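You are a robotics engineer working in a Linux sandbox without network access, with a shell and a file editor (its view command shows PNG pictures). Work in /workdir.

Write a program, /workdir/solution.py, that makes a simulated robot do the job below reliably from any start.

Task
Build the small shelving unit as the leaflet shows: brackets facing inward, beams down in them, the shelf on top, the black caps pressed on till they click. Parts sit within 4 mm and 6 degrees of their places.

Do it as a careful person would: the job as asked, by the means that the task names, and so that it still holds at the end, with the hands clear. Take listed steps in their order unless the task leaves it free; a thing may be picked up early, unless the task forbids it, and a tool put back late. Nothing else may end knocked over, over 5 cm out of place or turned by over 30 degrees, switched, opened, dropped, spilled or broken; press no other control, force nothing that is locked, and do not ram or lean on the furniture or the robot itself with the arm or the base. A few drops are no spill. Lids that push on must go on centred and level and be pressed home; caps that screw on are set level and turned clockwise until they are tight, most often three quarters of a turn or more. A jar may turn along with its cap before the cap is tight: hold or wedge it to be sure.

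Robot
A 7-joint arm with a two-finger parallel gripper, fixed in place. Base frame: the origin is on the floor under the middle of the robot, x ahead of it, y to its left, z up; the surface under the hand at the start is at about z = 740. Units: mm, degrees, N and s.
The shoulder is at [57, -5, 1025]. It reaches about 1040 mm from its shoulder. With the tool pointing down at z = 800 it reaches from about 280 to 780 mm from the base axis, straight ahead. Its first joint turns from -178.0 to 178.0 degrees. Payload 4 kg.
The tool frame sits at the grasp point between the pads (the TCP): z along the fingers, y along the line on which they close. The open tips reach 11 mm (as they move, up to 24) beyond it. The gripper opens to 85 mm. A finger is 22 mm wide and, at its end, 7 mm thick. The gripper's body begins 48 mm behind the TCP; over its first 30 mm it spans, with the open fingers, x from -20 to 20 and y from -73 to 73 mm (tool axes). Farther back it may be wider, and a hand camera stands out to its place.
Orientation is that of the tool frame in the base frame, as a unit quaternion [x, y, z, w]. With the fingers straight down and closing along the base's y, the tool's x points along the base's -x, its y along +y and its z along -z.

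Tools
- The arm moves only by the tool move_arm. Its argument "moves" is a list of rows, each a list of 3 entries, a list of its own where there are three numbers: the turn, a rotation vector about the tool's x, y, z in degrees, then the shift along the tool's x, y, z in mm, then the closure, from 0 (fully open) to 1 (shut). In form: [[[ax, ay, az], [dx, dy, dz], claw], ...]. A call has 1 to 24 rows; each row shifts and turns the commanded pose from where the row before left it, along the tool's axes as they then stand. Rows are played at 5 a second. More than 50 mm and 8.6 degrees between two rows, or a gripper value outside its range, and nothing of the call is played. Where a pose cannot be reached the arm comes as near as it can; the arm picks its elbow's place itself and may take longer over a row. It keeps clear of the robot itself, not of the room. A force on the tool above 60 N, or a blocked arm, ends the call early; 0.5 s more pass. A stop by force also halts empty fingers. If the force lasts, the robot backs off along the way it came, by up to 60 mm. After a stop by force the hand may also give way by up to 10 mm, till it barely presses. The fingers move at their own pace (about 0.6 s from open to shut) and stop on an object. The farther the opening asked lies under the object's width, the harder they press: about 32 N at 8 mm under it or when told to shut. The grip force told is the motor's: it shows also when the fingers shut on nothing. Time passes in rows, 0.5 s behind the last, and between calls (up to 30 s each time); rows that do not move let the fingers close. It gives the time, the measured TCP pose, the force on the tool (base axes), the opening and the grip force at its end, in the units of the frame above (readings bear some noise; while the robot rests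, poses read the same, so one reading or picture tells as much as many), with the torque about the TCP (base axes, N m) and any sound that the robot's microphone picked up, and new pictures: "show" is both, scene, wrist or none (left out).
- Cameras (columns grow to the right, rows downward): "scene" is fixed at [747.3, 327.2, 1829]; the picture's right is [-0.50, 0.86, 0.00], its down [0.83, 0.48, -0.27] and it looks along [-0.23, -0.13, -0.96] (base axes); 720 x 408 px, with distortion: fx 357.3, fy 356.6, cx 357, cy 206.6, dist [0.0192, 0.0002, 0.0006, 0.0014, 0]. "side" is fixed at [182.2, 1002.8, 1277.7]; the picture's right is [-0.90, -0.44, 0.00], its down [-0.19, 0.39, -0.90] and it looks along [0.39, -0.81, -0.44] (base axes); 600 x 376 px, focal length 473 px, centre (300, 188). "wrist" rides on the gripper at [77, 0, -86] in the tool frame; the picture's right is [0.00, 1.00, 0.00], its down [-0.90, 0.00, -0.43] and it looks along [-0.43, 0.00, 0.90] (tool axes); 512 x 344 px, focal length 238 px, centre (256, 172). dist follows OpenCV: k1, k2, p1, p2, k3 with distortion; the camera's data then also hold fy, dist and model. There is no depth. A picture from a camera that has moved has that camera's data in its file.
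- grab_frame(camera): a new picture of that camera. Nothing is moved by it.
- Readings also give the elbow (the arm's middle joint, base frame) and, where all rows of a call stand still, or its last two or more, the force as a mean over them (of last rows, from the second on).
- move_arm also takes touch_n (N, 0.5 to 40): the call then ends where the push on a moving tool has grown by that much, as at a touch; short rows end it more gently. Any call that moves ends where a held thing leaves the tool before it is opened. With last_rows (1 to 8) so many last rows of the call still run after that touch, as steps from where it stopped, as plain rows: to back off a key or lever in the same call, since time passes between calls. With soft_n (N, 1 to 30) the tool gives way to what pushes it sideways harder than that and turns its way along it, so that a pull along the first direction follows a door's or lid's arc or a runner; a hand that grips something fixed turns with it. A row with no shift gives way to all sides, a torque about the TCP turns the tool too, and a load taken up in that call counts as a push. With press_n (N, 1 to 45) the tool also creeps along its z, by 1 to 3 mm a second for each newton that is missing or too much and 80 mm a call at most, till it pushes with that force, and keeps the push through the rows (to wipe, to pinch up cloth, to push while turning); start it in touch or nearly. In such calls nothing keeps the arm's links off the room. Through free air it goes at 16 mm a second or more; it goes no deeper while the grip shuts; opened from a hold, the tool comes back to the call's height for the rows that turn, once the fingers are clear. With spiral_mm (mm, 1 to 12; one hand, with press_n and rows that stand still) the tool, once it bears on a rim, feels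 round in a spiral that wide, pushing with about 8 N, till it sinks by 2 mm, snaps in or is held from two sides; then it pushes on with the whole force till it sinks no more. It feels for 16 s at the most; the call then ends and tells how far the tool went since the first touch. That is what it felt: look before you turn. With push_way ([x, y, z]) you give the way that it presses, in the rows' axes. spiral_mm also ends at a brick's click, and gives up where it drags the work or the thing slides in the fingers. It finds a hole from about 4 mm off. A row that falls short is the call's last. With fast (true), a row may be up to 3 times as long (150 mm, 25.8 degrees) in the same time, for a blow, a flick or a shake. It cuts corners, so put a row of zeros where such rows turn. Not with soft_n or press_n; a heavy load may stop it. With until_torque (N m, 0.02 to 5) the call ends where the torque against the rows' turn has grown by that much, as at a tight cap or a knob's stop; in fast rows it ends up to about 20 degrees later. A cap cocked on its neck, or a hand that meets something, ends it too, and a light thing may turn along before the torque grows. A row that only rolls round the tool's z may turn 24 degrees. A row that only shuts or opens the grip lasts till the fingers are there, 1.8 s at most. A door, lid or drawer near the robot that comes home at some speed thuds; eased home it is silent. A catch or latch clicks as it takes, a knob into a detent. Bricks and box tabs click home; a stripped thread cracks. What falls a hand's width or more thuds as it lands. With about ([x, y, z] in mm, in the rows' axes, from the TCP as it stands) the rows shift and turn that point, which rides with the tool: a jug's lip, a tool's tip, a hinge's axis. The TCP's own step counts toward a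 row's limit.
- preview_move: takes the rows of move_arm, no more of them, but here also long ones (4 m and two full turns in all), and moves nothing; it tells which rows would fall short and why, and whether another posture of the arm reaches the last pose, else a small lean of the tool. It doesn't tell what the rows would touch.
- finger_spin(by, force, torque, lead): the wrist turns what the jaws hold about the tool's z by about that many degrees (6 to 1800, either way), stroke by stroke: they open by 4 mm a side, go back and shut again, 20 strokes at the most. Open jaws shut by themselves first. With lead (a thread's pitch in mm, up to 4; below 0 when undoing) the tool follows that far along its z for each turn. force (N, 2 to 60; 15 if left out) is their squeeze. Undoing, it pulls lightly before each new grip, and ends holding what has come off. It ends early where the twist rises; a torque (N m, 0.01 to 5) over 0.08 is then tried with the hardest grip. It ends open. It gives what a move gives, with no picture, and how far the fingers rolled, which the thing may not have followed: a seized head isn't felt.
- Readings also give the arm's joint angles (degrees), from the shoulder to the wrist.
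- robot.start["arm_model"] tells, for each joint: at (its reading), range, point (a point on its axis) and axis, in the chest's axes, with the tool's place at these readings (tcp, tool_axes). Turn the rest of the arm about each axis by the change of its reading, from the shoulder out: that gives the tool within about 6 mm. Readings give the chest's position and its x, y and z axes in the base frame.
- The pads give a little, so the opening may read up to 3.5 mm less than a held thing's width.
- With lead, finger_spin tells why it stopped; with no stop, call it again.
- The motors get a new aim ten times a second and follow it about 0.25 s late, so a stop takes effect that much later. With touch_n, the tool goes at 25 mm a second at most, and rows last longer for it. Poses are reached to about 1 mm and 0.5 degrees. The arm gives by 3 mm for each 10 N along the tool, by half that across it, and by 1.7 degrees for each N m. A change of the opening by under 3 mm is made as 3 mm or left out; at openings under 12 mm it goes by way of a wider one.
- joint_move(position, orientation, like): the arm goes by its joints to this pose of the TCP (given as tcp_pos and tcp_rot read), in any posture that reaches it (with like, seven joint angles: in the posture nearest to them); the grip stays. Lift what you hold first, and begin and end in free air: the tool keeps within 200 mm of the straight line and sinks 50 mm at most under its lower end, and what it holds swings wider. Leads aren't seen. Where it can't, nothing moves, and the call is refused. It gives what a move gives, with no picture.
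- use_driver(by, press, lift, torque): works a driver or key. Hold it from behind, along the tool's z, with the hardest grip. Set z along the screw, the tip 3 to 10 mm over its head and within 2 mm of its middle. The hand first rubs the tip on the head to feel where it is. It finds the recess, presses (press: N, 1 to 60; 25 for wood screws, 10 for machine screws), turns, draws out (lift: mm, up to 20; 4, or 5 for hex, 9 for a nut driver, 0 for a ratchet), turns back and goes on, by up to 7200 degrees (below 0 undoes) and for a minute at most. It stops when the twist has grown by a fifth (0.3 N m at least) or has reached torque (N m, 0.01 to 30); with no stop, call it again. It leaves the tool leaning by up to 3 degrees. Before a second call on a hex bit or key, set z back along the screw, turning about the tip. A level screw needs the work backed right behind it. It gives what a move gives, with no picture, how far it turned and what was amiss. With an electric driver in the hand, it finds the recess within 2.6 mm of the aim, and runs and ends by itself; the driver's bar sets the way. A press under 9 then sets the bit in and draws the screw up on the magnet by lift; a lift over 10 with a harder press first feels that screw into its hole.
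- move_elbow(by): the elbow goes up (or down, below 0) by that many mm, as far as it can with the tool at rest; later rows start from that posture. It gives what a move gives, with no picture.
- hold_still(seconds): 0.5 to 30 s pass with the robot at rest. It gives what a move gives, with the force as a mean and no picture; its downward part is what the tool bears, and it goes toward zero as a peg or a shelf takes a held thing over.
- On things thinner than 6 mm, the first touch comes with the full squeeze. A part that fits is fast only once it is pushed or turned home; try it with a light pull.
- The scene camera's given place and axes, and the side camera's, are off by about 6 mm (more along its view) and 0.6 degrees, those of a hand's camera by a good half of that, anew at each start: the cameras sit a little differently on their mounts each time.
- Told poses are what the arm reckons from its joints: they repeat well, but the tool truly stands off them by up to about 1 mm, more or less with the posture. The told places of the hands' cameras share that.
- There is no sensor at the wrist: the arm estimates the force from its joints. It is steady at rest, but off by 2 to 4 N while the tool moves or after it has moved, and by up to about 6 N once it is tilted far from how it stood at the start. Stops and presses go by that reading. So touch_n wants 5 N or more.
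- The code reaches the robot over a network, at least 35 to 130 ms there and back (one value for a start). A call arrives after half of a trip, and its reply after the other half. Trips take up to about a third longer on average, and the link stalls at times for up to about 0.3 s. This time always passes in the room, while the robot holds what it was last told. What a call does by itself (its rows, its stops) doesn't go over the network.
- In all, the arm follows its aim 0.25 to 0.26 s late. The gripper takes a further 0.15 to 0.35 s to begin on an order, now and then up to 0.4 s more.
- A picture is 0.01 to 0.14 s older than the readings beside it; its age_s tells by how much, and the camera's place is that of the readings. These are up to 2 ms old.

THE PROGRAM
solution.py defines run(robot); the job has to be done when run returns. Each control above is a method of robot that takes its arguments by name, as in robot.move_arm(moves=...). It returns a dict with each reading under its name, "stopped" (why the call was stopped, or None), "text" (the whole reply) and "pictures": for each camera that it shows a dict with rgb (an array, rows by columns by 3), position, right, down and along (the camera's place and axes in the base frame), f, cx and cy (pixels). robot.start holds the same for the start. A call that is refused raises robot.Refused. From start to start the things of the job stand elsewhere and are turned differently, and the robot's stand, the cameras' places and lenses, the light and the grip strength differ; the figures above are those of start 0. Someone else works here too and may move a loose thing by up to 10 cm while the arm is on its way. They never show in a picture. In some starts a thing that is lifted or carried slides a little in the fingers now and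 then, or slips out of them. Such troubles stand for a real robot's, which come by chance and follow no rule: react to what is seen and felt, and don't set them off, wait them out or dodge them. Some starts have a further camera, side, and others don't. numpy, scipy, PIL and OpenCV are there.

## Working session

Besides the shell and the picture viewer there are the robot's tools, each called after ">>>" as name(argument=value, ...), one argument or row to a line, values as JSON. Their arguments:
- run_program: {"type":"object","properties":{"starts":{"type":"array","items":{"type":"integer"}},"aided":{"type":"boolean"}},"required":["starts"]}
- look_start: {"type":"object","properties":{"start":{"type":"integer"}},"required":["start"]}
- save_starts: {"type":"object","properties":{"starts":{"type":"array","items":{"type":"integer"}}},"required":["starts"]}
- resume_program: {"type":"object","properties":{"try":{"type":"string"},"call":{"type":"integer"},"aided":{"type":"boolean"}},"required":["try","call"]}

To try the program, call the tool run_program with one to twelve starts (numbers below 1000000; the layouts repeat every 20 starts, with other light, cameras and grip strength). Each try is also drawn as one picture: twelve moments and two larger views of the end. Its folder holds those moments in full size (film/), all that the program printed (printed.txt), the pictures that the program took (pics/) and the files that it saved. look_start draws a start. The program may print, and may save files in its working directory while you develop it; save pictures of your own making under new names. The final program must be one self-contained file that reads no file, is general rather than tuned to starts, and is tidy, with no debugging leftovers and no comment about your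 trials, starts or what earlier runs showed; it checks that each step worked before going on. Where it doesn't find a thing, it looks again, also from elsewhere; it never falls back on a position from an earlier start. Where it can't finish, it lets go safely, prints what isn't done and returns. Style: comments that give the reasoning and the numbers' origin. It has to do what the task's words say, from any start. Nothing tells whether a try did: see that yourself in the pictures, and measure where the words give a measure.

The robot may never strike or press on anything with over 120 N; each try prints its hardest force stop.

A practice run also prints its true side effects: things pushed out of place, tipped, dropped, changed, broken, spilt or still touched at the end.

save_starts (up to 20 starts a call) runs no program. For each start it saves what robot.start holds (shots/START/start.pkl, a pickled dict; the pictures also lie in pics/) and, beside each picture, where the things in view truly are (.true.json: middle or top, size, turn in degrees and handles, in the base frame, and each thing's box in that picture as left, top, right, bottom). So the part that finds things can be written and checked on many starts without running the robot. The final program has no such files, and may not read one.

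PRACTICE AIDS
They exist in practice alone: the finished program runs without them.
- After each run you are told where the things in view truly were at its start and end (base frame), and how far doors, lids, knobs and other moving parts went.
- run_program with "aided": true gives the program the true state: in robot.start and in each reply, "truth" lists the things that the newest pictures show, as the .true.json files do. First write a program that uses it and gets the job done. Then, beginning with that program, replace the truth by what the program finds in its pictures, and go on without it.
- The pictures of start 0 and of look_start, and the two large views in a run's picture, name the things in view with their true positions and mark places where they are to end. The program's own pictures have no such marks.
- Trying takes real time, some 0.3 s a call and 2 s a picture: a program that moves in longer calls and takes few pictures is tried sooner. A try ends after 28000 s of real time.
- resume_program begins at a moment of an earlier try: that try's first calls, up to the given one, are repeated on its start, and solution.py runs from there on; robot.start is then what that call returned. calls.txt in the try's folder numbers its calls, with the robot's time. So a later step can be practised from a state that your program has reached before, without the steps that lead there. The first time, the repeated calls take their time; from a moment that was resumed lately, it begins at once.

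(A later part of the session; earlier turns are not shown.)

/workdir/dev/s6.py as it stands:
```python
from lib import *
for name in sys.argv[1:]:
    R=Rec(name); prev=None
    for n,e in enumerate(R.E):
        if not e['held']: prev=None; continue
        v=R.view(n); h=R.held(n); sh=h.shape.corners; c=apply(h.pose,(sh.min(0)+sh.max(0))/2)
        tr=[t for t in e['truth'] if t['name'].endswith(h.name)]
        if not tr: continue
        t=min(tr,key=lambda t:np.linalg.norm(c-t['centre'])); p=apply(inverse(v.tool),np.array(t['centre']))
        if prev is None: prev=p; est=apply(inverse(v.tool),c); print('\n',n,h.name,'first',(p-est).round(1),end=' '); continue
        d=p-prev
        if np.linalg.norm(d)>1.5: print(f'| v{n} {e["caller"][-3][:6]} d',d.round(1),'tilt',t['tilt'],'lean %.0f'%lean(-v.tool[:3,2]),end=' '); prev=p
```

```bash
cd /workdir; sed -n 1,400p runs/012_start20/log.txt | cut -c1-200 | grep -v "check (" | sed -n 1,150p
```

```text
  49.9 #29 v9 base [512.3 110.6 749.3] -0.02 cam [ 0.46 -2.    3.04 -0.44  0.2   0.09]
  73.2 #47 v15 survey [('post', 95, -190, 80), ('post', 95, -246, 80), ('post', 95, -302, 80), ('post', 95, -358, 80), ('shelf', 50, 270, 14), ('long ', 163, -92, -3), ('long ', -22, -275, 11), ('shor
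  73.2 #47 v15 == post 
 113.7 #55 v17   inspect post 0.75 [  95.2 -190.    80. ] x[ 0.01 -1.    0.  ] z[-0.  0.  1.] | err [-1.   0.1  0.3] tilt 0 yaw -90.0
 113.7 #55 v17   plan ('post', 0) lean 0>0 c1.0 open+22/22 grip [ 0.   0.  67.9] 
 130.5 #60 v18   confirm [ 0.1 -0.   0.  -0.  -0.  -0.2] last view [68. 83.] | err [-1.   0.   0.3] tilt 0 yaw -90.0
 138.4 #66 v19   held 0.77* moved [-0.   0.1 -0.1 -0.1  0.2  0. ] w 18.2 F [ 1.7  0.3 -1.4] | err [-0.5  0.5  0.4] tilt 0 yaw -90.0
 140.4 #68 v19     robot: the held thing left the tool thud F [1.4, 0.5, 1.0] w 0.0
 150.1 #68 v19 free hand
 192.5 #96 v28 survey [('post', 95, -246, 80), ('post', 95, -302, 80), ('post', 95, -358, 80), ('shelf', 50, 270, 14), ('long ', 163, -92, -3), ('long ', -22, -275, 11), ('short', -114, -275, 11), ('s
 192.5 #96 v28 == post 
 209.0 #102 v30   inspect post 0.65 [71.4 78.  88. ] x[-0.87  0.49 -0.  ] z[0. 0. 1.] | err [-0.8  0.5  0.3] tilt 0 yaw 150.0
 209.0 #102 v30   plan ('post', 0) lean 0>0 c1.0 open+22/22 grip [ 0.   0.  67.9] 
 214.1 #105 v31   confirm [-0.1 -0.1  0.  -0.  -0.  -0.3] last view [70. 91.] | err [-0.7  0.6  0.3] tilt 0 yaw 150.0
 222.2 #111 v32   held 0.79* moved [ 0.1 -0.  -0.  -0.1  0.7  0. ] w 18.2 F [ 1.9  0.2 -1. ] | err [0.1 0.2 0.1] tilt 0 yaw 150.0
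 224.7 #114 v33   held 0.82* moved [ 0.2 -0.   0.  -0.  -0.4  0. ] w 18.2 F [ 1.9 -0.8  1.6] | err [-0.5  0.8  0.8] tilt 1 yaw 180.0
 224.7 #114 v33   seat [0.81] [ 0.2 -0.5 -0.   0. ] part [ 0.1  0.7 46.5]
 226.5 #117 v34   held 0.82* moved [ 0.1 -0.  -0.1 -0.  -0.   0. ] w 18.2 F [ 2.2 -0.7  1.5] | err [-0.7  0.7  0.4] tilt 1 yaw -180.0
 226.5 #117 v34   seat [0.72] [0.3 0.  0.  0. ] part [ 0.3 -0.8 46. ]
 228.3 #120 v35   held 0.82* moved [ 0.  -0.  -0.1 -0.   0.   0. ] w 18.2 F [ 2.  -0.6  1.3] | err [-0.5  0.1  0. ] tilt 0 yaw -180.0
 228.3 #120 v35   seat [0.78] [ 0.3 -0.   0.   0. ] part [ 0.1 -0.  45.7]
 228.3 #121 v35     robot: stopped in row 14: the force on the tool changed by as much as was ask None F [0.8, -0.8, 1.9] w 18.2
 233.0 #123 v36   held 0.73* moved [-1.2  0.   1.   0.2  2.2 -0. ] w 18.2 F [ 1.  -0.8  1.5] | err [-1.1  1.6 -0.7] tilt 0 yaw -180.0
 233.0 #123 v36   let go
 237.6 #128 v37 == post 
 246.8 #134 v39   inspect post 0.75 [  95.1 -245.8   80. ] x[ 0.01 -1.    0.  ] z[0. 0. 1.] | err [-1.1  0.2  0.3] tilt 0 yaw -90.0
 246.8 #134 v39   plan ('post', 1) lean 0>0 c1.3 open+22/22 grip [ 0.   0.  67.9] 
 264.2 #139 v40   confirm [ 0.  -0.1  0.   0.  -0.  -0.2] last view [64. 82.] | err [-1.2  0.2  0.3] tilt 0 yaw -90.0
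 272.3 #145 v41   held 0.74* moved [-0.1 -0.  -0.2 -0.   0.   0. ] w 18.2 F [ 0.8  0.3 -0.5] | err [-1.   0.2  1. ] tilt 0 yaw -90.0
 274.3 #147 v41     robot: the held thing left the tool thud F [2.1, 0.1, 0.3] w 0.0
 282.1 #147 v41 free hand
 282.9 #148 v41 audit
 353.5 #189 v54 survey [('post', 95, -302, 80), ('post', 95, -358, 80), ('shelf', 50, 270, 14), ('long ', 163, -92, -3), ('long ', -22, -275, 11), ('short', -114, -275, 11), ('short', -68, -275, 11), 
 353.5 #189 v54 == post 
 368.8 #197 v56   inspect post 0.65 [  0.9 -11.4  26.4] x[0.69 0.73 0.03] z[-0.72  0.68  0.11] | err [-0.4  0.7  1.4] tilt 84 yaw 47.0
 368.8 #197 v56   plan None lean 38>44 c4.6 open+22/22 grip [  0.  -13.3  -1.7] [-115. -450.   71.] x[-1.  0.  0.] z[-0. -0.  1.]
 381.0 #202 v57   confirm [-0.3  0.5  0.1 -0.3 -0.1 -0.3] last view [61. 92.] | err [-0.7  0.6  0.9] tilt 84 yaw 47.0
 389.2 #208 v58   held 0.64* moved [-0.3 -0.   0.3 -0.   0.   0. ] w 18.2 F [ 0.2 -0.9 -0.7] | err [-1.1  0.6  0.3] tilt 84 yaw 47.0
 405.5 #213 v59   held 0.67* moved [-0.1 -0.   0.2 -0.1 -0.  -0. ] w 18.2 F [ 1.1 -0.3  0.2] | err [-0.9  0.7  0.9] tilt 0 yaw 180.0
 407.8 #214 v59   let go
 422.0 #225 v61   inspect post 0.53 [-114.9 -450.2   71. ] x[-1. -0. -0.] z[-0.  0.  1.] | err [-0.3 -0.1  0.2] tilt 0 yaw 180.0
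 422.0 #225 v61   plan ('post', 1) lean 0>0 c1.3 open+22/22 grip [ 0.   0.  67.9] 
 436.6 #230 v62   confirm [-0.2 -0.1  0.   0.  -0.  -0.6] last view [78. 91.] | err [-0.2  0.1  0.2] tilt 0 yaw 180.0
 444.9 #236 v63   held 0.90* moved [ 0.1  0.1 -0.  -0.1  0.3  0. ] w 18.2 F [ 1.4  0.8 -0.5] | err [-0.5  0.1  0.3] tilt 0 yaw 180.0
 449.4 #239 v64   held 0.78* moved [ 0.1  0.   0.  -0.   0.1  0. ] w 18.2 F [ 0.5 -0.4 -0.2] | err [-1.2  0.1  0.3] tilt 0 yaw -90.0
 449.4 #239 v64   seat [0.64] [-0.  -0.1  0.  -0. ] part [-0.   0.1 46. ]
 449.4 #240 v64     robot: stopped in row 16: the force on the tool changed by as much as was ask None F [-0.1, -0.6, 1.5] w 18.2
 454.2 #242 v65   held 0.76* moved [ 0.6 -0.  -0.6  0.1 -1.4 -0. ] w 18.2 F [-0.1 -0.7  1.7] | err [-0.5 -0.2  1.5] tilt 0 yaw -90.0
 454.2 #242 v65   let go
 458.8 #247 v66 == post 
 496.6 #257 v68   inspect post 0.69 [  95.3 -301.5   80. ] x[-0.02 -1.    0.  ] z[-0.  0.  1.] | err [-1.1  0.4  0.2] tilt 0 yaw -90.0
 496.6 #257 v68   plan ('post', 2) lean 0>0 c1.6 open+22/22 grip [ 0.   0.  67.9] 
 515.5 #262 v69   confirm [ 0.2 -0.1  0.  -0.  -0.   0.8] last view [60. 83.] | err [-1.1  0.3  0.2] tilt 0 yaw -90.0
 523.4 #268 v70   held 0.71* moved [-0.  -0.  -0.1  0.2  0.1 -0. ] w 18.2 F [ 1.3 -0.5  0.8] | err [-0.4  0.7  0.6] tilt 0 yaw -90.0
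 536.4 #273 v71   held 0.87* moved [-0.1  0.  -0.2 -0.   0.   0. ] w 18.2 F [ 2.9 -0.2  0.1] | err [-0.4  0.3  0.5] tilt 0 yaw 90.0
 536.4 #273 v71   seat [0.7] [-0.2 -0.3  0.   0. ] part [ 0.6  1.4 46.2]
 538.3 #276 v72   held 0.89* moved [ 0.2  0.   0.1  0.  -0.1  0. ] w 18.2 F [2.7 0.1 0. ] | err [-0.7  0.8  0.2] tilt 0 yaw 90.0
 538.3 #276 v72   seat [0.69] [-0.1 -0.2 -0.   0. ] part [-0.1 -0.3 45.9]
 538.3 #277 v72     robot: stopped in row 14: the force on the tool changed by as much as was ask None F [1.5, 0.4, 1.8] w 18.2
 542.9 #279 v73   held 0.72* moved [-1.4  0.   1.1  0.   2.1 -0. ] w 18.2 F [1.3 0.3 1.8] | err [ 0.1  0.  -0.8] tilt 0 yaw 90.0
 542.9 #279 v73   let go
 547.4 #284 v74 == post 
 553.6 #290 v76   ! inspect the post is not where it was
 553.6 #290 v76 free hand
 555.7 #291 v76 audit
 634.7 #332 v89 survey [('shelf', 50, 270, 14), ('long ', 163, -92, -3), ('long ', -22, -275, 11), ('short', -114, -275, 11), ('short', -68, -275, 11), ('cap', -150, -17, 4), ('cap', 36, 433, -1), ('c
 790.1 #404 v113 survey [('shelf', 50, 270, 14), ('long ', 163, -92, -3), ('long ', -22, -275, 11), ('short', -114, -275, 11), ('short', -68, -275, 11), ('cap', -150, -17, 4), ('cap', 36, 433, -1), ('
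 790.1 #404 v113 == post 
 802.8 #410 v115   inspect post 0.59 [  95.6 -357.4   80. ] x[-0. -1.  0.] z[-0.  0.  1.] | err [-0.8  0.6  0.2] tilt 0 yaw -90.0
 802.8 #410 v115   plan ('post', 3) lean 0>0 c1.9 open+22/22 grip [ 0.   0.  67.9] 
 822.2 #415 v116   confirm [ 0.1 -0.2  0.  -0.  -0.   0. ] last view [56. 83.] | err [-1.   0.5  0.2] tilt 0 yaw -90.0
 830.4 #421 v117   held 0.71* moved [-0.  -0.  -0.   0.1  0.2 -0. ] w 18.2 F [ 3.   0.2 -0.7] | err [-0.   0.   0.3] tilt 0 yaw -90.0
 834.4 #424 v118   held 0.70* moved [ 0.1  0.  -0.1 -0.1  0.   0. ] w 18.2 F [ 0.5 -0.6  1.9] | err [-0.3  0.   0.6] tilt 0 yaw 0.0
 834.4 #424 v118   seat [0.74] [ 0.1 -0.2  0.   0. ] part [-1.2  0.2 46.3]
 836.2 #427 v119   held 0.69* moved [ 0.1  0.  -0.1 -0.  -0.   0. ] w 18.2 F [ 0.4 -1.   1.6] | err [-0.5  0.2  0.8] tilt 0 yaw 0.0
 836.2 #427 v119   seat [0.7] [-0.  -0.2  0.  -0. ] part [-0.2  0.3 46.5]
 836.2 #428 v119     robot: stopped in row 15: the force on the tool changed by as much as was ask None F [0.6, -1.3, 3.1] w 18.2
 841.0 #430 v120   held 0.64* moved [ 6.1  0.  -5.5 -0.1 -5.1  0. ] w 18.2 F [ 0.7 -1.4  3. ] | err [-0.8 -0.   6.7] tilt 0 yaw 0.0
 841.0 #430 v120     height 5.9 F [ 0.7 -1.4  3. ]
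 844.5 #433 v121   held 0.68* moved [-4.6  0.   5.2 -0.1  4.9  0. ] w 18.2 F [ 0.3 -1.1  0.5] | err [-1.  -0.5  1.7] tilt 0 yaw 0.0
 844.5 #433 v121   seat [0.79] [-0.1 -0.1  0.   0. ] part [ 0.4 -0.5 41.4]
 846.6 #436 v122   held 0.71* moved [ 0.  0. -0. -0. -0.  0.] w 18.2 F [ 0.  -1.   0.7] | err [-0.9 -0.6  1.1] tilt 0 yaw 0.0
 846.6 #436 v122   seat [0.76] [-0.1 -0.2  0.  -0. ] part [-0.5 -0.4 45.9]
 846.6 #437 v122     robot: stopped in row 14: the force on the tool changed by as much as was ask None F [0.7, -1.0, 2.5] w 18.2
 851.0 #439 v123   held 0.61* moved [-0.1 -0.  -0.1  0.  -0.7 -0. ] w 18.2 F [ 0.8 -1.   2.4] | err [-1.5  0.6  1.6] tilt 0 yaw 0.0
 851.0 #439 v123   let go
 855.6 #444 v124 == long beam 
 874.5 #452 v126   inspect long beam 0.72 [163.1 -92.   -3. ] x[ 0.03  1.   -0.  ] z[ 1.   -0.03  0.  ] | err [-0.6  0.5  0.3] tilt 90 yaw -91.0
 874.5 #452 v126   plan None lean 60>29 c9.3 open+8/22 grip [13.3 16.6  0. ] [-115.  -450.    91.5] x[ 0.  0. -1.] z[ 1. -0. -0.]
 880.8 #455 v127   confirm [ 0.2  0.  -0.1  0.  -0.  -0. ] last view [106. 121.] | err [-0.7  0.7  0.3] tilt 90 yaw -91.0
 889.1 #461 v128   held 0.94* moved [ 0.1  0.   0.1 -0.2  1.   0.1] w 22.1 F [ 0.2  1.8 -2.4] | err [-0.3  0.1 -0.6] tilt 90 yaw -92.0
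 900.1 #466 v129   held 0.95* moved [-0.  -0.1  0.1 -0.   0.   0.1] w 22.1 F [ 1.1 -1.2  0.6] | err [-0.6 -0.2  0.8] tilt 90 yaw 102.0
 902.6 #467 v129   let go
 931.2 #480 v131   inspect long beam 0.68 [-115.2 -451.8   91.5] x[ 0. -0. -1.] z[-1.   -0.04 -0.  ] | err [-1.1 -0.2  0.7] tilt 90 yaw -90.0
 931.2 #480 v131   plan None lean 29>60 c5.2 open+22/22 grip [-24.2   0.  -14. ] [-115. -480.    2.] x[ 1. -0. -0.] z[ 0.  0. -1.]
 935.4 #483 v132   confirm [-0.  -0.1 -0.1  0.1 -0.   0. ] last view [15. 31.] | err [-1.  -0.1  0.7] tilt 90 yaw -90.0
 943.5 #489 v133   held 0.63* moved [-0.1 -0.  -0.1  0.  -0.   0. ] w 11.9 F [2.  0.3 0. ] | err [-0.5  0.2  0.5] tilt 90 yaw -88.0
 948.4 #492 v134   held 0.71* moved [ 0.  -0.  -0.  -0.1  0.1 -0.1] w 11.9 F [0.4 0.7 0.1] | err [-0.9  0.5  0.1] tilt 0 yaw -180.0
 950.6 #493 v134   let go
 961.6 #502 v136   inspect long beam 0.70 [-114.7 -480.1    2. ] x[ 1.  0. -0.] z[0. 0. 1.] | err [-0.6  0.5  0.2] tilt 0 yaw -180.0
 961.6 #502 v136   plan ('long beam', 0) lean 0>0 c2.4 open+22/22 grip [-0.  0. 16.] 
 965.0 #505 v137   confirm [ 0.1  0.   0.   0.  -0.  -0. ] last view [113. 148.] | err [-0.5  0.5  0.2] tilt 0 yaw -180.0
 972.9 #511 v138   held 0.95* moved [-0.  -0.   0.1  0.  -0.4  0.1] w 11.9 F [ 2.  -0.5  0. ] | err [-0.6  0.   0.1] tilt 0 yaw -180.0
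 977.8 #514 v139   held 0.94* moved [-0.  -0.   0.1  0.   0.   0.1] w 11.9 F [ 2.2 -1.2  0.4] | err [-0.4  0.3  0.4] tilt 0 yaw -90.0
 977.8 #514 v139   seat [0.94 0.49] [-0.1  0.1  0.   0. ] part [ 0.9  0.6 76.1]
 983.2 #516 v139     robot: stopped in row 8: the force on the tool changed by as much as was aske None F [1.0, -0.8, 2.3] w 11.9
 986.4 #518 v140   held 0.87* moved [-0.  -0.   0.2 -0.  -1.2  0.1] w 11.9 F [ 1.1 -0.7  2. ] | err [-0.2  0.5  2.4] tilt 0 yaw -90.0
 986.4 #518 v140     height 1.9 F [ 1.1 -0.7  2. ]
 991.0 #521 v141   held 0.91* moved [-0.1  0.   5.  -0.   1.   0. ] w 11.9 F [ 1.1 -0.1 -1.4] | err [-0.  -0.  -0.3] tilt 0 yaw -90.0
 991.0 #521 v141   seat [0.74 0.53] [ 0.1 -0.   0.   0.1] part [-0.6  0.3 70.4]
 993.0 #524 v142   held 0.92* moved [-0.   0.   0.1 -0.   0.1 -0. ] w 11.9 F [ 1.1 -0.8 -0.9] | err [-0.8 -0.2 -0.6] tilt 1 yaw -90.0
 993.0 #524 v142   seat [0.79 0.63] [-0.1  0.1  0.  -0.1] part [-0.6 -0.  76.1]
 998.4 #526 v142     robot: stopped in row 8: the force on the tool changed by as much as was aske None F [0.0, -0.3, 2.3] w 11.9
1001.9 #528 v143   held 0.89* moved [-0.  -0.   0.1  0.  -0.7  0.1] w 11.9 F [0.6 0.2 1.6] | err [-0.6 -0.1 -0.1] tilt 0 yaw -90.0
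1001.9 #528 v143   let go
1006.4 #533 v144 == long beam 
1013.6 #539 v146   inspect long beam 0.67 [ -21.8 -275.    11. ] x[ 0. -1.  0.] z[0. 0. 1.] | err [-0.6  0.6  0.2] tilt 0 yaw -90.0
1013.6 #539 v146   plan ('long beam', 1) lean 0>0 c2.7 open+22/22 grip [-0.  0. 16.] 
1017.4 #542 v147   confirm [ 0.  -0.   0.   0.  -0.  -0.1] last view [113. 149.] | err [-0.6  0.5  0.3] tilt 0 yaw -90.0
1025.5 #548 v148   held 0.79* moved [ 0.  -0.1  0.1  0.  -0.1 -0.1] w 11.9 F [ 1.8 -1.  -0.5] | err [-0.5  1.2  0.2] tilt 0 yaw -90.0
1038.0 #553 v149   held 0.94* moved [ 0.  -0.   0.2  0.  -1.2 -0. ] w 11.9 F [ 1.2 -0.9 -0.2] | err [-0.6 -0.9  1.1] tilt 1 yaw 90.0
1038.0 #553 v149   seat [0.42 0.76] [-0.3  0.1  0.  -0.2] part [-0.1  0.8 75.8]
1039.8 #556 v150   held 0.94* moved [-0.  -0.   0.1  0.  -0.3  0. ] w 11.9 F [ 0.5 -0.9 -1.4] | err [-1.3 -0.9  1.5] tilt 2 yaw 90.0
1039.8 #556 v150   seat [0.56 0.78] [-0.4  0.   0.  -0.1] part [-0.1 -0.4 76.2]
1045.2 #558 v150     robot: stopped in row 8: the force on the tool changed by as much as was aske None F [0.2, -1.1, 0.4] w 11.9
1048.4 #560 v151   held 0.95* moved [-0.   0.   0.2 -0.  -1.4  0. ] w 11.9 F [ 0.2 -0.5  0.9] | err [-1.5 -1.4  2.6] tilt 0 yaw 90.0
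1048.4 #560 v151     height 2.4 F [ 0.2 -0.5  0.9]
1053.0 #563 v152   held 0.93* moved [-0.  -0.   0.1  0.  -0.3  0. ] w 11.9 F [ 2.2 -1.   0.3] | err [-0.7 -1.1  2.5] tilt 1 yaw 90.0
1053.0 #563 v152   seat [0.56 0.6 ] [-0.2 -0.  -0.  -0. ] part [-1.5  0.  76.2]
1054.8 #566 v153   held 0.96* moved [-0.  -0.   0.1  0.   0.1 -0. ] w 11.9 F [ 1.9 -0.5  0.7] | err [-1.  -1.8  2.1] tilt 2 yaw 90.0
1054.8 #566 v153   seat [0.63 0.65] [-0.2  0.3  0.  -0. ] part [-0.2 -1.  75.8]
1056.6 #569 v154   held 0.95* moved [-0.   0.   0.1 -0.   0.  -0. ] w 11.9 F [ 1.3 -0.4  0.7] | err [-1.  -1.1  1.7] tilt 3 yaw 90.0
1056.6 #569 v154   seat [0.61 0.62] [-0.3  0.2 -0.   0. ] part [ 0.7  0.  75.4]
1058.4 #572 v155   held 0.95* moved [-0.  -0.   0.1  0.   0.   0. ] w 11.9 F [ 0.9 -0.4  0.7] | err [-0.8 -0.8  2.4] tilt 2 yaw 90.0
1058.4 #572 v155   seat [0.69 0.64] [-0.1  0.  -0.  -0.1] part [-0.2  0.  76.1]
1063.9 #574 v155     robot: stopped in row 8: the force on the tool changed by as much as was aske None F [1.1, -0.6, 2.3] w 11.9
1067.1 #576 v156   held 0.94* moved [-0.   0.1  0.2 -0.  -1.1  0. ] w 11.9 F [ 1.3 -0.1  2.9] | err [-1.2 -2.3  2. ] tilt 0 yaw 90.0
1067.1 #576 v156     height 1.8 F [ 1.3 -0.1  2.9]
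1071.7 #579 v157   held 0.94* moved [-0.  -0.   0.1  0.  -0.  -0. ] w 11.9 F [ 1.9 -0.5 -0.4] | err [-0.6 -2.1  2. ] tilt 1 yaw 90.0
1071.7 #579 v157   seat [0.57 0.78] [-0.4  0.2 -0.  -0.1] part [-0.2  0.7 75.7]
1073.5 #582 v158   held 0.93* moved [-0.  -0.   0.1  0.   0.   0. ] w 11.9 F [ 2.  -0.7 -0.2] | err [-1.3 -2.4  1.1] tilt 2 yaw 90.0
1073.5 #582 v158   seat [0.64 0.69] [-0.3 -0.1  0.  -0. ] part [ 0.4  0.7 75.8]
1079.0 #584 v158     robot: stopped in row 7: the force on the tool changed by as much as was aske None F [1.1, -0.6, 1.9] w 11.9
1082.0 #586 v159   held 0.93* moved [-0.   0.1  0.1 -0.  -1.1  0. ] w 11.9 F [ 1.2 -0.2  2.3] | err [-0.7 -2.5  1.9] tilt 0 yaw 90.0
1082.0 #586 v159     height 1.4 F [ 1.2 -0.2  2.3]
1086.6 #589 v160   held 0.94* moved [-0.  -0.   0.1  0.   0.1 -0. ] w 11.9 F [ 1.7 -0.4 -0.4] | err [-1.  -2.3  1.1] tilt 1 yaw 90.0
1086.6 #589 v160   seat [0.66 0.81] [-0.2  0.1  0.  -0.1] part [-1.6  0.2 74.8]
1088.6 #592 v161   held 0.95* moved [-0.   0.   0.1  0.   0.1 -0. ] w 11.9 F [ 1.4 -0.5 -0.1] | err [-0.9 -2.8  0.5] tilt 2 yaw 90.0
1088.6 #592 v161   seat [0.7 0.3] [-0.4  0.1 -0.  -0. ] part [-0.  -0.9 76.2]
1094.0 #594 v161     robot: stopped in row 8: the force on the tool changed by as much as was aske None F [1.2, -1.5, 1.6] w 11.9
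```

View /workdir/start0/pics/000_side.png

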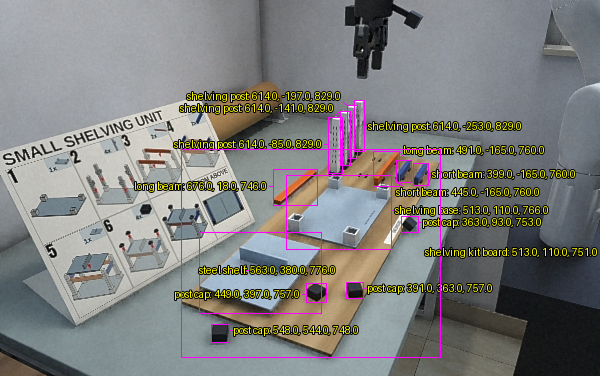

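```bash
cd /workdir; sed -n 1,600p runs/012_start20/log.txt | cut -c1-190 | grep -v "check (" | sed -n 151,290p | grep -v "seat \["
```

```text
1097.3 #596 v162   held 0.95* moved [-0.   0.   0.1 -0.  -0.3  0. ] w 11.9 F [ 1.  -0.8  2.2] | err [-0.9 -2.2  0.8] tilt 0 yaw 90.0
1097.3 #596 v162   let go
1102.0 #601 v163 == short beam 
1121.7 #609 v165   inspect short beam 0.75 [ -67.7 -274.9   11. ] x[-0. -1.  0.] z[-0.  0.  1.] | err [-0.5  0.7  0.2] tilt 0 yaw -90.0
1121.7 #609 v165   plan ('short beam', 0) lean 0>0 c1.0 open+22/22 grip [-0.  0. 16.] 
1137.1 #614 v166   confirm [ 0.1  0.   0.  -0.  -0.   0.1] last view [ 85. 110.] | err [-0.5  0.6  0.3] tilt 0 yaw -90.0
1145.1 #620 v167   held 0.79* moved [-0.2 -0.   0.1  0.   0.   0. ] w 11.9 F [ 2.2 -0.2 -0.4] | err [-0.8  0.4  0.3] tilt 0 yaw -90.0
1150.0 #623 v168   held 0.92* moved [-0.   0.   0.1 -0.  -0.1  0. ] w 11.9 F [ 1.  -0.8  0.2] | err [-0.8  0.2 -0.1] tilt 0 yaw 180.0
1151.8 #626 v169   held 0.92* moved [-0.  -0.   0.1 -0.  -0.1  0. ] w 11.9 F [ 0.9 -0.8  0.3] | err [-0.9 -0.4 -0.4] tilt 0 yaw 180.0
1157.3 #628 v169     robot: stopped in row 8: the force on the tool changed by as much as was aske None F [0.4, 0.5, 2.3] w 11.9
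1160.6 #630 v170   held 0.43* moved [-0.   0.   0.1 -0.  -0.  -0. ] w 11.9 F [0.5 0.5 2. ] | err [-0.9  0.   0.1] tilt 0 yaw 180.0
1160.6 #630 v170   let go
1165.3 #635 v171 == short beam 
1175.0 #641 v173   inspect short beam 0.76 [-113.8 -275.1   11. ] x[ 0. -1.  0.] z[0. 0. 1.] | err [-0.6  0.5  0.2] tilt 0 yaw -90.0
1175.0 #641 v173   plan ('short beam', 1) lean 0>0 c1.3 open+22/22 grip [-0.  0. 16.] 
1178.0 #644 v174   confirm [-0.1  0.   0.  -0.  -0.  -0.1] last view [ 93. 110.] | err [-0.6  0.6  0.3] tilt 0 yaw -90.0
1185.9 #650 v175   held 0.79* moved [ 0.   0.   0.1 -0.  -0.   0.1] w 11.9 F [ 1.  -0.5 -0.2] | err [-0.9 -0.4  0.1] tilt 0 yaw -90.0
1193.7 #655 v176   held 0.92* moved [-0.   0.   0.  -0.  -0.   0.1] w 11.9 F [ 0.4 -0.1  0. ] | err [-0.4 -0.2  0.5] tilt 0 yaw 0.0
1199.2 #657 v176     robot: stopped in row 8: the force on the tool changed by as much as was aske None F [1.3, -0.7, 1.5] w 11.9
1202.5 #659 v177   held 0.43* moved [-0.  -0.   0.   0.  -0.2  0. ] w 11.9 F [ 1.6 -0.7  1.2] | err [-0.7  0.1  0.4] tilt 0 yaw 0.0
1202.5 #659 v177   let go
1207.2 #664 v178 == shelf 
1224.4 #672 v180   inspect shelf 0.81 [ 50.3 269.9  14. ] x[ 1.  0. -0.] z[0. 0. 1.] | err [-0.3  0.5  0.3] tilt 0 yaw -90.0
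1224.4 #672 v180   plan ('shelf', 0) lean 0>0 c1.0 open+22/22 grip [-0.  0. 32.] 
1231.6 #675 v181   confirm [-0.4 -0.   0.  -0.  -0.  -0.1] last view [162. 189.] | err [-0.7  0.4  0.3] tilt 0 yaw -90.0
1239.9 #681 v182   held 0.79* moved [ 0.1 -0.2 -0.1  0.  -0.1 -0.1] w 5.9 F [ 1.4  0.6 -1.4] | err [-0.9  0.   0.2] tilt 0 yaw -90.0
1245.4 #684 v183   held 0.79* moved [-0.4 -0.1 -0.1 -0.   0.1 -0. ] w 5.9 F [ 1.3 -1.  -1.9] | err [-0.1 -0.1  0.7] tilt 0 yaw -90.0
1250.9 #686 v183     robot: stopped in row 12: the force on the tool changed by as much as was ask None F [1.5, -0.3, -1.5] w 5.9
1255.0 #688 v184   held 0.78* moved [ 0.1 -0.1 -0.1 -0.1 -0.1  0. ] w 5.9 F [ 1.5 -0.3 -1.5] | err [-0.4  0.   0.8] tilt 0 yaw -90.0
1255.0 #688 v184   let go
1259.5 #693 v185 == cap 
1276.1 #701 v187     hollow side 1 (up 0.9): 0.186
1276.1 #701 v187     hollow side 1 (up 0.9): 0.176
1276.1 #701 v187   inspect cap 0.64 [-150.1  -17.3    3.9] x[ 0.88 -0.1   0.46] z[ 0.46 -0.05 -0.89] | err [0.2 0.3 0.2] tilt 29 yaw -96.0
1276.1 #701 v187   plan None lean 2>60 c7.4 open+22/22 grip [ 11.8   0.  -20.4] [-115.   360.    12.5] x[-0. -0.  1.] z[ 1. -0. -0.]
1284.7 #704 v188   confirm [-0.1  0.1 -0.   0.2 -0.  -0.3] last view [48. 72.] | err [0.1 0.2 0.2] tilt 29 yaw -96.0
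1292.8 #710 v189   held 0.87* moved [ 0.1 -0.   0.9 -0.  -0.8  0. ] w 24.8 F [2.  0.1 0.4] | err [-0.6 -0.3 -0.3] tilt 29 yaw -96.0
1304.3 #715 v190   held 0.98* moved [-0.1 -0.   0.1  0.  -0.2 -0. ] w 24.8 F [ 0.1 -0.2 -0.3] | err [ 0.7 -0.   0.3] tilt 90 yaw -90.0
1306.8 #716 v190   let go
1328.4 #727 v192     hollow side -1 (up -0.0): 0.125
1328.4 #727 v192   inspect cap 0.76 [-116.7  360.7   12.5] x[0. 0. 1.] z[ 1. -0.  0.] | err [-0.3  0.3  0.9] tilt 90 yaw -90.0
1328.4 #727 v192   plan None lean 14>74 c8.6 open+22/22 grip [16.1  0.   9.5] [-115.  360.    8.] x[-0.87  0.5   0.  ] z[-0. -0.  1.]
1334.8 #730 v193   confirm [ 0.  -0.1  0.1  0.1 -0.   0. ] last view [66. 74.] | err [-0.2  0.4  0.9] tilt 90 yaw -90.0
1343.1 #736 v194   held 0.87* moved [ 0.2 -0.   0.  -0.   1.   0. ] w 24.8 F [1.8 0.2 0.5] | err [-0.6  0.4  0.1] tilt 90 yaw -89.0
1347.2 #739 v195   held 0.96* moved [-0.   0.  -0.2 -0.   0.5  0. ] w 24.8 F [-0.8 -0.5 -0.8] | err [0.2 0.  0.3] tilt 179 yaw -121.0
1349.5 #740 v195   let go
1359.4 #749 v197     hollow side 1 (up 1.0): 0.099
1359.4 #749 v197     hollow side 1 (up 1.0): 0.590
1359.4 #749 v197   inspect cap 0.86 [-116.1  360.8    8. ] x[ 0.51  0.86 -0.  ] z[-0. -0. -1.] | err [-0.7  0.4  0.4] tilt 180 yaw -121.0
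1359.4 #749 v197   plan None lean 59>29 c6.5 open+22/22 grip [  0.  -17.9 -16.1] [-115.   360.    12.5] x[-0.87 -0.5   0.  ] z[ 0.5  -0.87 -0.  ]
1366.4 #752 v198   confirm [ 0.1  0.   0.  -0.  -0.   0.2] last view [65. 75.] | err [-0.6  0.4  0.4] tilt 180 yaw -121.0
1374.7 #758 v199   held 0.95* moved [ 0.3  0.   0.3  0.   2.2 -0. ] w 24.8 F [0.7 0.1 0.3] | err [-0.8  0.2  1.3] tilt 180 yaw -121.0
1380.3 #761 v200   held 0.95* moved [-0.1  0.  -0.1 -0.   0.1  0. ] w 24.8 F [0.7 0.5 1.5] | err [-0.4  0.   0. ] tilt 88 yaw 30.0
1382.8 #762 v200   let go
1393.2 #771 v202     hollow side -1 (up -0.0): 0.783
1393.2 #771 v202   inspect cap 0.74 [-114.4  359.6   12.5] x[ 0.86  0.51 -0.  ] z[ 0.51 -0.86  0.  ] | err [-0.9  0.2  0.8] tilt 90 yaw 31.0
1393.2 #771 v202   plan None lean 29>59 c7.6 open+22/22 grip [ 0.  15.3 14.6] [-115.  360.    8.] x[ 0.5   0.87 -0.  ] z[-0. -0.  1.]
1408.6 #776 v203   confirm [ 0.1  0.  -0.1  0.   0.2  0. ] last view [68. 75.] | err [-0.9  0.4  0.9] tilt 90 yaw 31.0
1416.7 #782 v204   held 0.89* moved [ 0.1 -0.   0.1 -0.   0.7  0. ] w 24.8 F [1.7 0.6 0.4] | err [-1.1  0.8  0.2] tilt 90 yaw 31.0
1420.7 #785 v205   held 0.95* moved [ 0.6 -0.   1.5  0.  -3.8 -0. ] w 24.8 F [ 0.3 -1.4  0.6] | err [ 0.2 -0.2 -1.9] tilt 1 yaw 60.0
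1422.5 #788 v206   held 0.97* moved [ 0.2  0.   0.   0.  -0.4 -0. ] w 24.8 F [ 0.3 -0.7  0.3] | err [ 0.1 -0.7 -2.2] tilt 3 yaw 60.0
1424.8 #789 v206   let go
1434.7 #798 v208     hollow side 1 (up 1.0): 0.015
1434.7 #798 v208     hollow side 1 (up 1.0): 0.124
1434.7 #798 v208   inspect cap 0.85 [-114.8  360.5    8. ] x[-0.86  0.51 -0.  ] z[-0.  0.  1.] | err [-0.4  0.1  0.3] tilt 0 yaw 60.0
1434.7 #798 v208   plan ('cap', 0) lean 0>0 c1.4 open+22/22 grip [ 0.  0. 18.] 
1440.0 #801 v209   confirm [ 0.1 -0.1  0.   0.  -0.   0.1] last view [64. 75.] | err [-0.5  0.2  0.4] tilt 0 yaw 60.0
1448.1 #807 v210   held 0.93* moved [ 0.3  0.  -1.4 -0.   4.   0. ] w 24.8 F [ 1.6 -1.3  1.7] | err [-0.   1.2  1.9] tilt 0 yaw 60.0
1454.5 #810 v211   held 0.85* moved [ 0.4  0.   5.  -0.   3.1  0. ] w 24.8 F [ 1.8 -0.5  0.6] | err [-0.4 -2.3  3.1] tilt 3 yaw -90.0
1456.4 #813 v212   held 0.90* moved [ 0.   0.  -0.  -0.   0.2  0. ] w 24.8 F [ 1.8 -0.8  0.2] | err [-0.9 -2.3  3.5] tilt 6 yaw -90.0
1458.2 #816 v213   held 0.90* moved [-0.   0.  -0.  -0.   0.1  0. ] w 24.8 F [ 2.1 -1.  -0.1] | err [-0.2 -3.1  3.6] tilt 6 yaw -90.0
1458.2 #817 v213     robot: stopped in row 9: the force on the tool changed by as much as was aske None F [1.3, -1.0, 1.7] w 24.8
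1460.6 #817 v213     height 12.1 F [ 1.3 -1.   1.7]
1461.6 #819 v214   held 0.90* moved [-0.  0. -0. -0. -0.  0.] w 24.8 F [ 1.4 -0.7  0.5] | err [-0.9 -3.   3.6] tilt 7 yaw -90.0
1461.6 #819 v214     height 12.0 F [ 1.4 -0.7  0.5]
1463.8 #822 v215   held 0.90* moved [ 0.   0.  -0.  -0.   0.2  0. ] w 24.8 F [ 0.4 -0.6  0.3] | err [-0.8 -2.8  3.8] tilt 7 yaw -90.0
1463.8 #823 v215     robot: stopped in row 9: the force on the tool changed by as much as was aske None F [3.1, 0.3, 2.0] w 24.8
1466.2 #823 v215     height 12.0 F [3.1 0.3 2. ]
1467.2 #825 v216   held 0.89* moved [ 0.   0.  -0.  -0.  -0.1  0. ] w 24.8 F [3.4 0.5 1.1] | err [-0.7 -3.2  3.7] tilt 7 yaw -90.0
1467.2 #825 v216     height 12.1 F [3.4 0.5 1.1]
1469.4 #828 v217   held 0.89* moved [ 0.   0.  -0.  -0.   0.1  0. ] w 24.8 F [0.5 0.6 0.8] | err [-0.3 -3.3  3.3] tilt 7 yaw -90.0
1471.3 #831 v218   held 0.89* moved [ 0.  0. -0. -0.  0.  0.] w 24.8 F [ 0.9 -0.1  1.2] | err [-0.8 -2.6  3.8] tilt 7 yaw -90.0
1471.3 #832 v218     robot: stopped in row 9: the force on the tool changed by as much as was aske None F [2.8, 0.5, 1.6] w 24.8
1473.7 #832 v218     height 12.3 F [2.8 0.5 1.6]
1474.6 #834 v219   held 0.90* moved [-0.   0.  -0.  -0.  -0.1  0. ] w 24.8 F [2.6 0.4 1.1] | err [-0.7 -2.8  3.5] tilt 7 yaw -90.0
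1474.6 #834 v219     height 12.3 F [2.6 0.4 1.1]
1476.8 #837 v220   held 0.89* moved [ 0.   0.  -0.  -0.   0.1  0. ] w 24.8 F [ 2.1  0.2 -0.4] | err [-1.3 -3.5  3.2] tilt 7 yaw -90.0
1478.7 #840 v221   held 0.88* moved [ 0.  0. -0. -0.  0.  0.] w 24.8 F [ 1.9  0.1 -0.7] | err [-0.8 -2.4  3.6] tilt 7 yaw -90.0
1478.7 #841 v221     robot: stopped in row 9: the force on the tool changed by as much as was aske None F [1.1, -1.0, 2.0] w 24.8
1481.1 #841 v221     height 12.1 F [ 1.1 -1.   2. ]
1482.0 #843 v222   held 0.88* moved [-0.   0.   0.  -0.  -0.1  0. ] w 24.8 F [ 1.  -1.1  1.6] | err [-0.6 -3.   3.5] tilt 7 yaw -90.0
1482.0 #843 v222     height 12.1 F [ 1.  -1.1  1.6]
1484.3 #846 v223   held 0.88* moved [ 0.   0.  -0.  -0.   0.1  0. ] w 24.8 F [ 1.1 -0.7  0.9] | err [-0.8 -2.7  3.1] tilt 7 yaw -90.0
1486.1 #849 v224   held 0.87* moved [ 0.  0. -0. -0.  0.  0.] w 24.8 F [ 0.8 -0.6  0.6] | err [-1.2 -3.1  3.7] tilt 7 yaw -90.0
1486.1 #850 v224     robot: stopped in row 9: the force on the tool changed by as much as was aske None F [1.9, -0.9, 2.4] w 24.8
1488.5 #850 v224     height 12.1 F [ 1.9 -0.9  2.4]
1489.4 #852 v225   held 0.89* moved [-0.   0.  -0.  -0.  -0.1  0. ] w 24.8 F [ 2.  -0.8  2. ] | err [-0.7 -3.   3.7] tilt 7 yaw -90.0
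1489.4 #852 v225     height 12.2 F [ 2.  -0.8  2. ]
1491.7 #855 v226   held 0.87* moved [ 0.   0.  -0.  -0.   0.2  0. ] w 24.8 F [ 2.2 -1.2  0.1] | err [-1.6 -3.2  3.4] tilt 7 yaw -90.0
1493.5 #858 v227   held 0.87* moved [ 0.  0. -0. -0.  0.  0.] w 24.8 F [ 2.1 -1.6  0.7] | err [-1.5 -3.5  3.2] tilt 7 yaw -90.0
1493.5 #859 v227     robot: stopped in row 8: the force on the tool changed by as much as was aske None F [2.4, -0.6, 2.5] w 24.8
1495.7 #859 v227     height 12.3 F [ 2.4 -0.6  2.5]
1496.7 #861 v228   held 0.87* moved [ 0.   0.  -0.  -0.  -0.1  0. ] w 24.8 F [ 2.6 -0.5  1.9] | err [-0.7 -2.7  3.9] tilt 7 yaw -90.0
1496.7 #861 v228     height 12.3 F [ 2.6 -0.5  1.9]
1498.0 #862 v228 free hand
1509.9 #867 v229   held 0.89* moved [ 0.1  0.   0.   0.  -0.4 -0. ] w 24.8 F [ 1.5 -2.1  1. ] | err [0.4 3.1 3.9] tilt 7 yaw 90.0
1511.7 #870 v230   held 0.88* moved [ 0.1  0.   0.   0.  -0.3 -0. ] w 24.8 F [ 1.2 -2.1  1.5] | err [-0.2  3.   2.9] tilt 6 yaw 90.0
1511.7 #871 v230     robot: stopped in row 8: the force on the tool changed by as much as was aske None F [1.6, -2.7, 2.4] w 24.8
1514.0 #871 v230   let go
1519.1 #875 v230 audit
1559.6 #895 v236   ! inspect the long beam is not where it was
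1559.6 #895 v236   ! check the long beam is not where it was
1559.6 #895 v236 free hand
1561.0 #896 v236 audit
1593.3 #916 v242   ! inspect the long beam is not where it was
1593.3 #916 v242   ! check the long beam is not where it was
1593.3 #916 v242 free hand
1594.6 #917 v242 audit
1655.9 #958 v255 survey [('cap', 36, 433, -1), ('cap', -64, 287, 8), ('cap', -122, 253, 8), ('cap', -115, 360, 12)] missing {'long beam': 2}
1788.4 #1030 v279 survey [('cap', 36, 433, -1), ('cap', -64, 287, 8), ('cap', -122, 253, 8), ('cap', -115, 360, 12), ('long ', -33, -4, 82), ('long ', -38, 30, 88)] missing {}
1788.4 #1030 v279 == long beam 
1822.1 #1039 v281   ! inspect the long beam is not where it was
1822.1 #1039 v281 free hand
1823.4 #1040 v281 audit
```

```bash
cd /workdir; ls -la --time-style=full-iso runs/012_start20 runs/012_start17 runs/011_start17| head -40; python3 dev/s6.py 012_start20 012_start17 011_start17
```

```text
runs/011_start17:
total 39840
drwxr-xr-x  4 agent agent     4096 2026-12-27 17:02:41.156474146 +0000 .
drwxr-xr-x 22 agent agent     4096 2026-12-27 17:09:58.404492588 +0000 ..
-rw-r--r--  1 agent agent    10829 1970-01-01 00:00:00.000000000 +0000 calls.txt
-rw-r--r--  1 agent agent 39073635 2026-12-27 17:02:18.392473186 +0000 data.pkl
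drwxr-xr-x  2 agent agent     4096 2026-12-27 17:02:41.120474144 +0000 film
-rw-r--r--  1 agent agent  1562385 1970-01-01 00:00:00.000000000 +0000 film.png
-rw-r--r--  1 agent agent    13303 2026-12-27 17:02:18.352473184 +0000 log.txt
drwxr-xr-x  2 agent agent    12288 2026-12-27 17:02:15.666243736 +0000 pics
-rw-r--r--  1 agent agent      789 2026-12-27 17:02:18.352473184 +0000 printed.txt
-rw-r--r--  1 agent agent    97144 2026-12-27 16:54:01.820686950 +0000 solution.py

runs/012_start17:
total 26380
drwxr-xr-x  4 agent agent     4096 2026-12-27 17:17:49.120512442 +0000 .
drwxr-xr-x 22 agent agent     4096 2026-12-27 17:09:58.404492588 +0000 ..
-rw-r--r--  1 agent agent     7473 1970-01-01 00:00:00.000000000 +0000 calls.txt
-rw-r--r--  1 agent agent 25354402 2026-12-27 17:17:23.216511350 +0000 data.pkl
drwxr-xr-x  2 agent agent     4096 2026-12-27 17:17:49.092512441 +0000 film
-rw-r--r--  1 agent agent  1500233 1970-01-01 00:00:00.000000000 +0000 film.png
-rw-r--r--  1 agent agent    14450 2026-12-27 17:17:23.194476570 +0000 log.txt
drwxr-xr-x  2 agent agent    12288 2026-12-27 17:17:06.473530100 +0000 pics
-rw-r--r--  1 agent agent     1133 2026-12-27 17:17:23.194476570 +0000 printed.txt
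-rw-r--r--  1 agent agent    98280 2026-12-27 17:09:58.409799885 +0000 solution.py

runs/012_start20:
total 94396
drwxr-xr-x  4 agent agent     4096 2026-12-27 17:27:20.096536525 +0000 .
drwxr-xr-x 22 agent agent     4096 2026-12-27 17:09:58.404492588 +0000 ..
-rw-r--r--  1 agent agent    26225 1970-01-01 00:00:00.000000000 +0000 calls.txt
-rw-r--r--  1 agent agent 94963238 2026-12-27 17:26:39.164534799 +0000 data.pkl
drwxr-xr-x  2 agent agent     4096 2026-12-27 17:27:20.000536521 +0000 film
-rw-r--r--  1 agent agent  1472106 1970-01-01 00:00:00.000000000 +0000 film.png
-rw-r--r--  1 agent agent    33386 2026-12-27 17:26:39.028534793 +0000 log.txt
drwxr-xr-x  2 agent agent    28672 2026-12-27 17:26:37.722908659 +0000 pics
-rw-r--r--  1 agent agent      576 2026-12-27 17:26:39.028534793 +0000 printed.txt
-rw-r--r--  1 agent agent    98280 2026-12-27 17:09:57.278605096 +0000 solution.py

 18 post first [-0.3 -0.3  0.4] 
 31 post first [0.6 0.1 0.2] 
 40 post first [-1.1 -0.1  0.8] 
 57 post first [-1.1  0.3  1.3] 
 62 post first [0.4 0.8 0.3] 
 69 post first [-0.3 -1.   0.4] | v71 fit_in d [ 1.2  1.6 -0.4] tilt 0 lean 0 
 116 post first [ 0.1 -0.2  0.3] 
 127 long beam first [0.5 0.3 0.1] 
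 132 long beam first [-0.8 -0.2  0.1] 
 137 long beam first [-0.7 -0.   0.2] | v139 handle d [ 0.7 -0.2  2.6] tilt 0 lean 0 | v140 fit_in d [-0.2  0.2  2.3] tilt 0 lean 0 
 147 long beam first [ 1.2 -0.6  0.3] | v148 fit_in d [-0.7  1.   1.2] tilt 1 lean 1 | v150 handle d [-0.   0.9  1.8] tilt 0 lean 1 
 166 short beam first [-0.6  0.8  0.4] | v168 fit_in d [ 1.3 -1.1 -0.5] tilt 0 lean 0 
 174 short beam first [0.5 0.9 0.2] | v176 handle d [-1.3 -1.   0.3] tilt 0 lean 0 
 181 shelf first [-0.8 -0.3  0.1] 
 188 cap first [-0.8  0.4  0.6] 
 193 cap first [1.1 0.4 0.1] 
 198 cap first [ 0.5 -0.2  1.8] 
 203 cap first [ 1.5 -0.5 -0.2] 
 209 cap first [0.5 0.6 0.5] | v210 fit_in d [ 0.3 -1.   6.3] tilt 3 lean 4 
 18 cap first [ 0.9 -0.  -0.8] | v19 set_do d [-0.3  0.1  2.8] tilt 7 lean 5 
 25 post first [-0.4 -0.3  0.8] 
 32 post first [0.2 0.5 0.5] 
 39 post first [-0.2 -0.9  0.1] | v40 fit_in d [0.5 1.2 0.7] tilt 0 lean 1 
 47 post first [-0.3 -0.4  0.2] 
 55 long beam first [-2.   0.5  0.1] 
 64 long beam first [-1.8  0.4  0.9] 
 72 short beam first [0.8 1.1 0.9] | v73 fit_in d [-0.3 -1.5  2.5] tilt 0 lean 0 | v83 fit_in d [0.1 1.  2.5] tilt 3 lean 9 
 18 cap first [-0.5 -0.1  0.4] 
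 23 post first [ 0.2 -0.3  0.8] 
 38 post first [-0.2  0.5  0.7] 
 46 post first [0.1 0.6 0.6] 
 56 post first [-0.2 -0.4  0.8] | v57 fit_in d [-0.3  0.9  2.8] tilt 0 lean 0 
```

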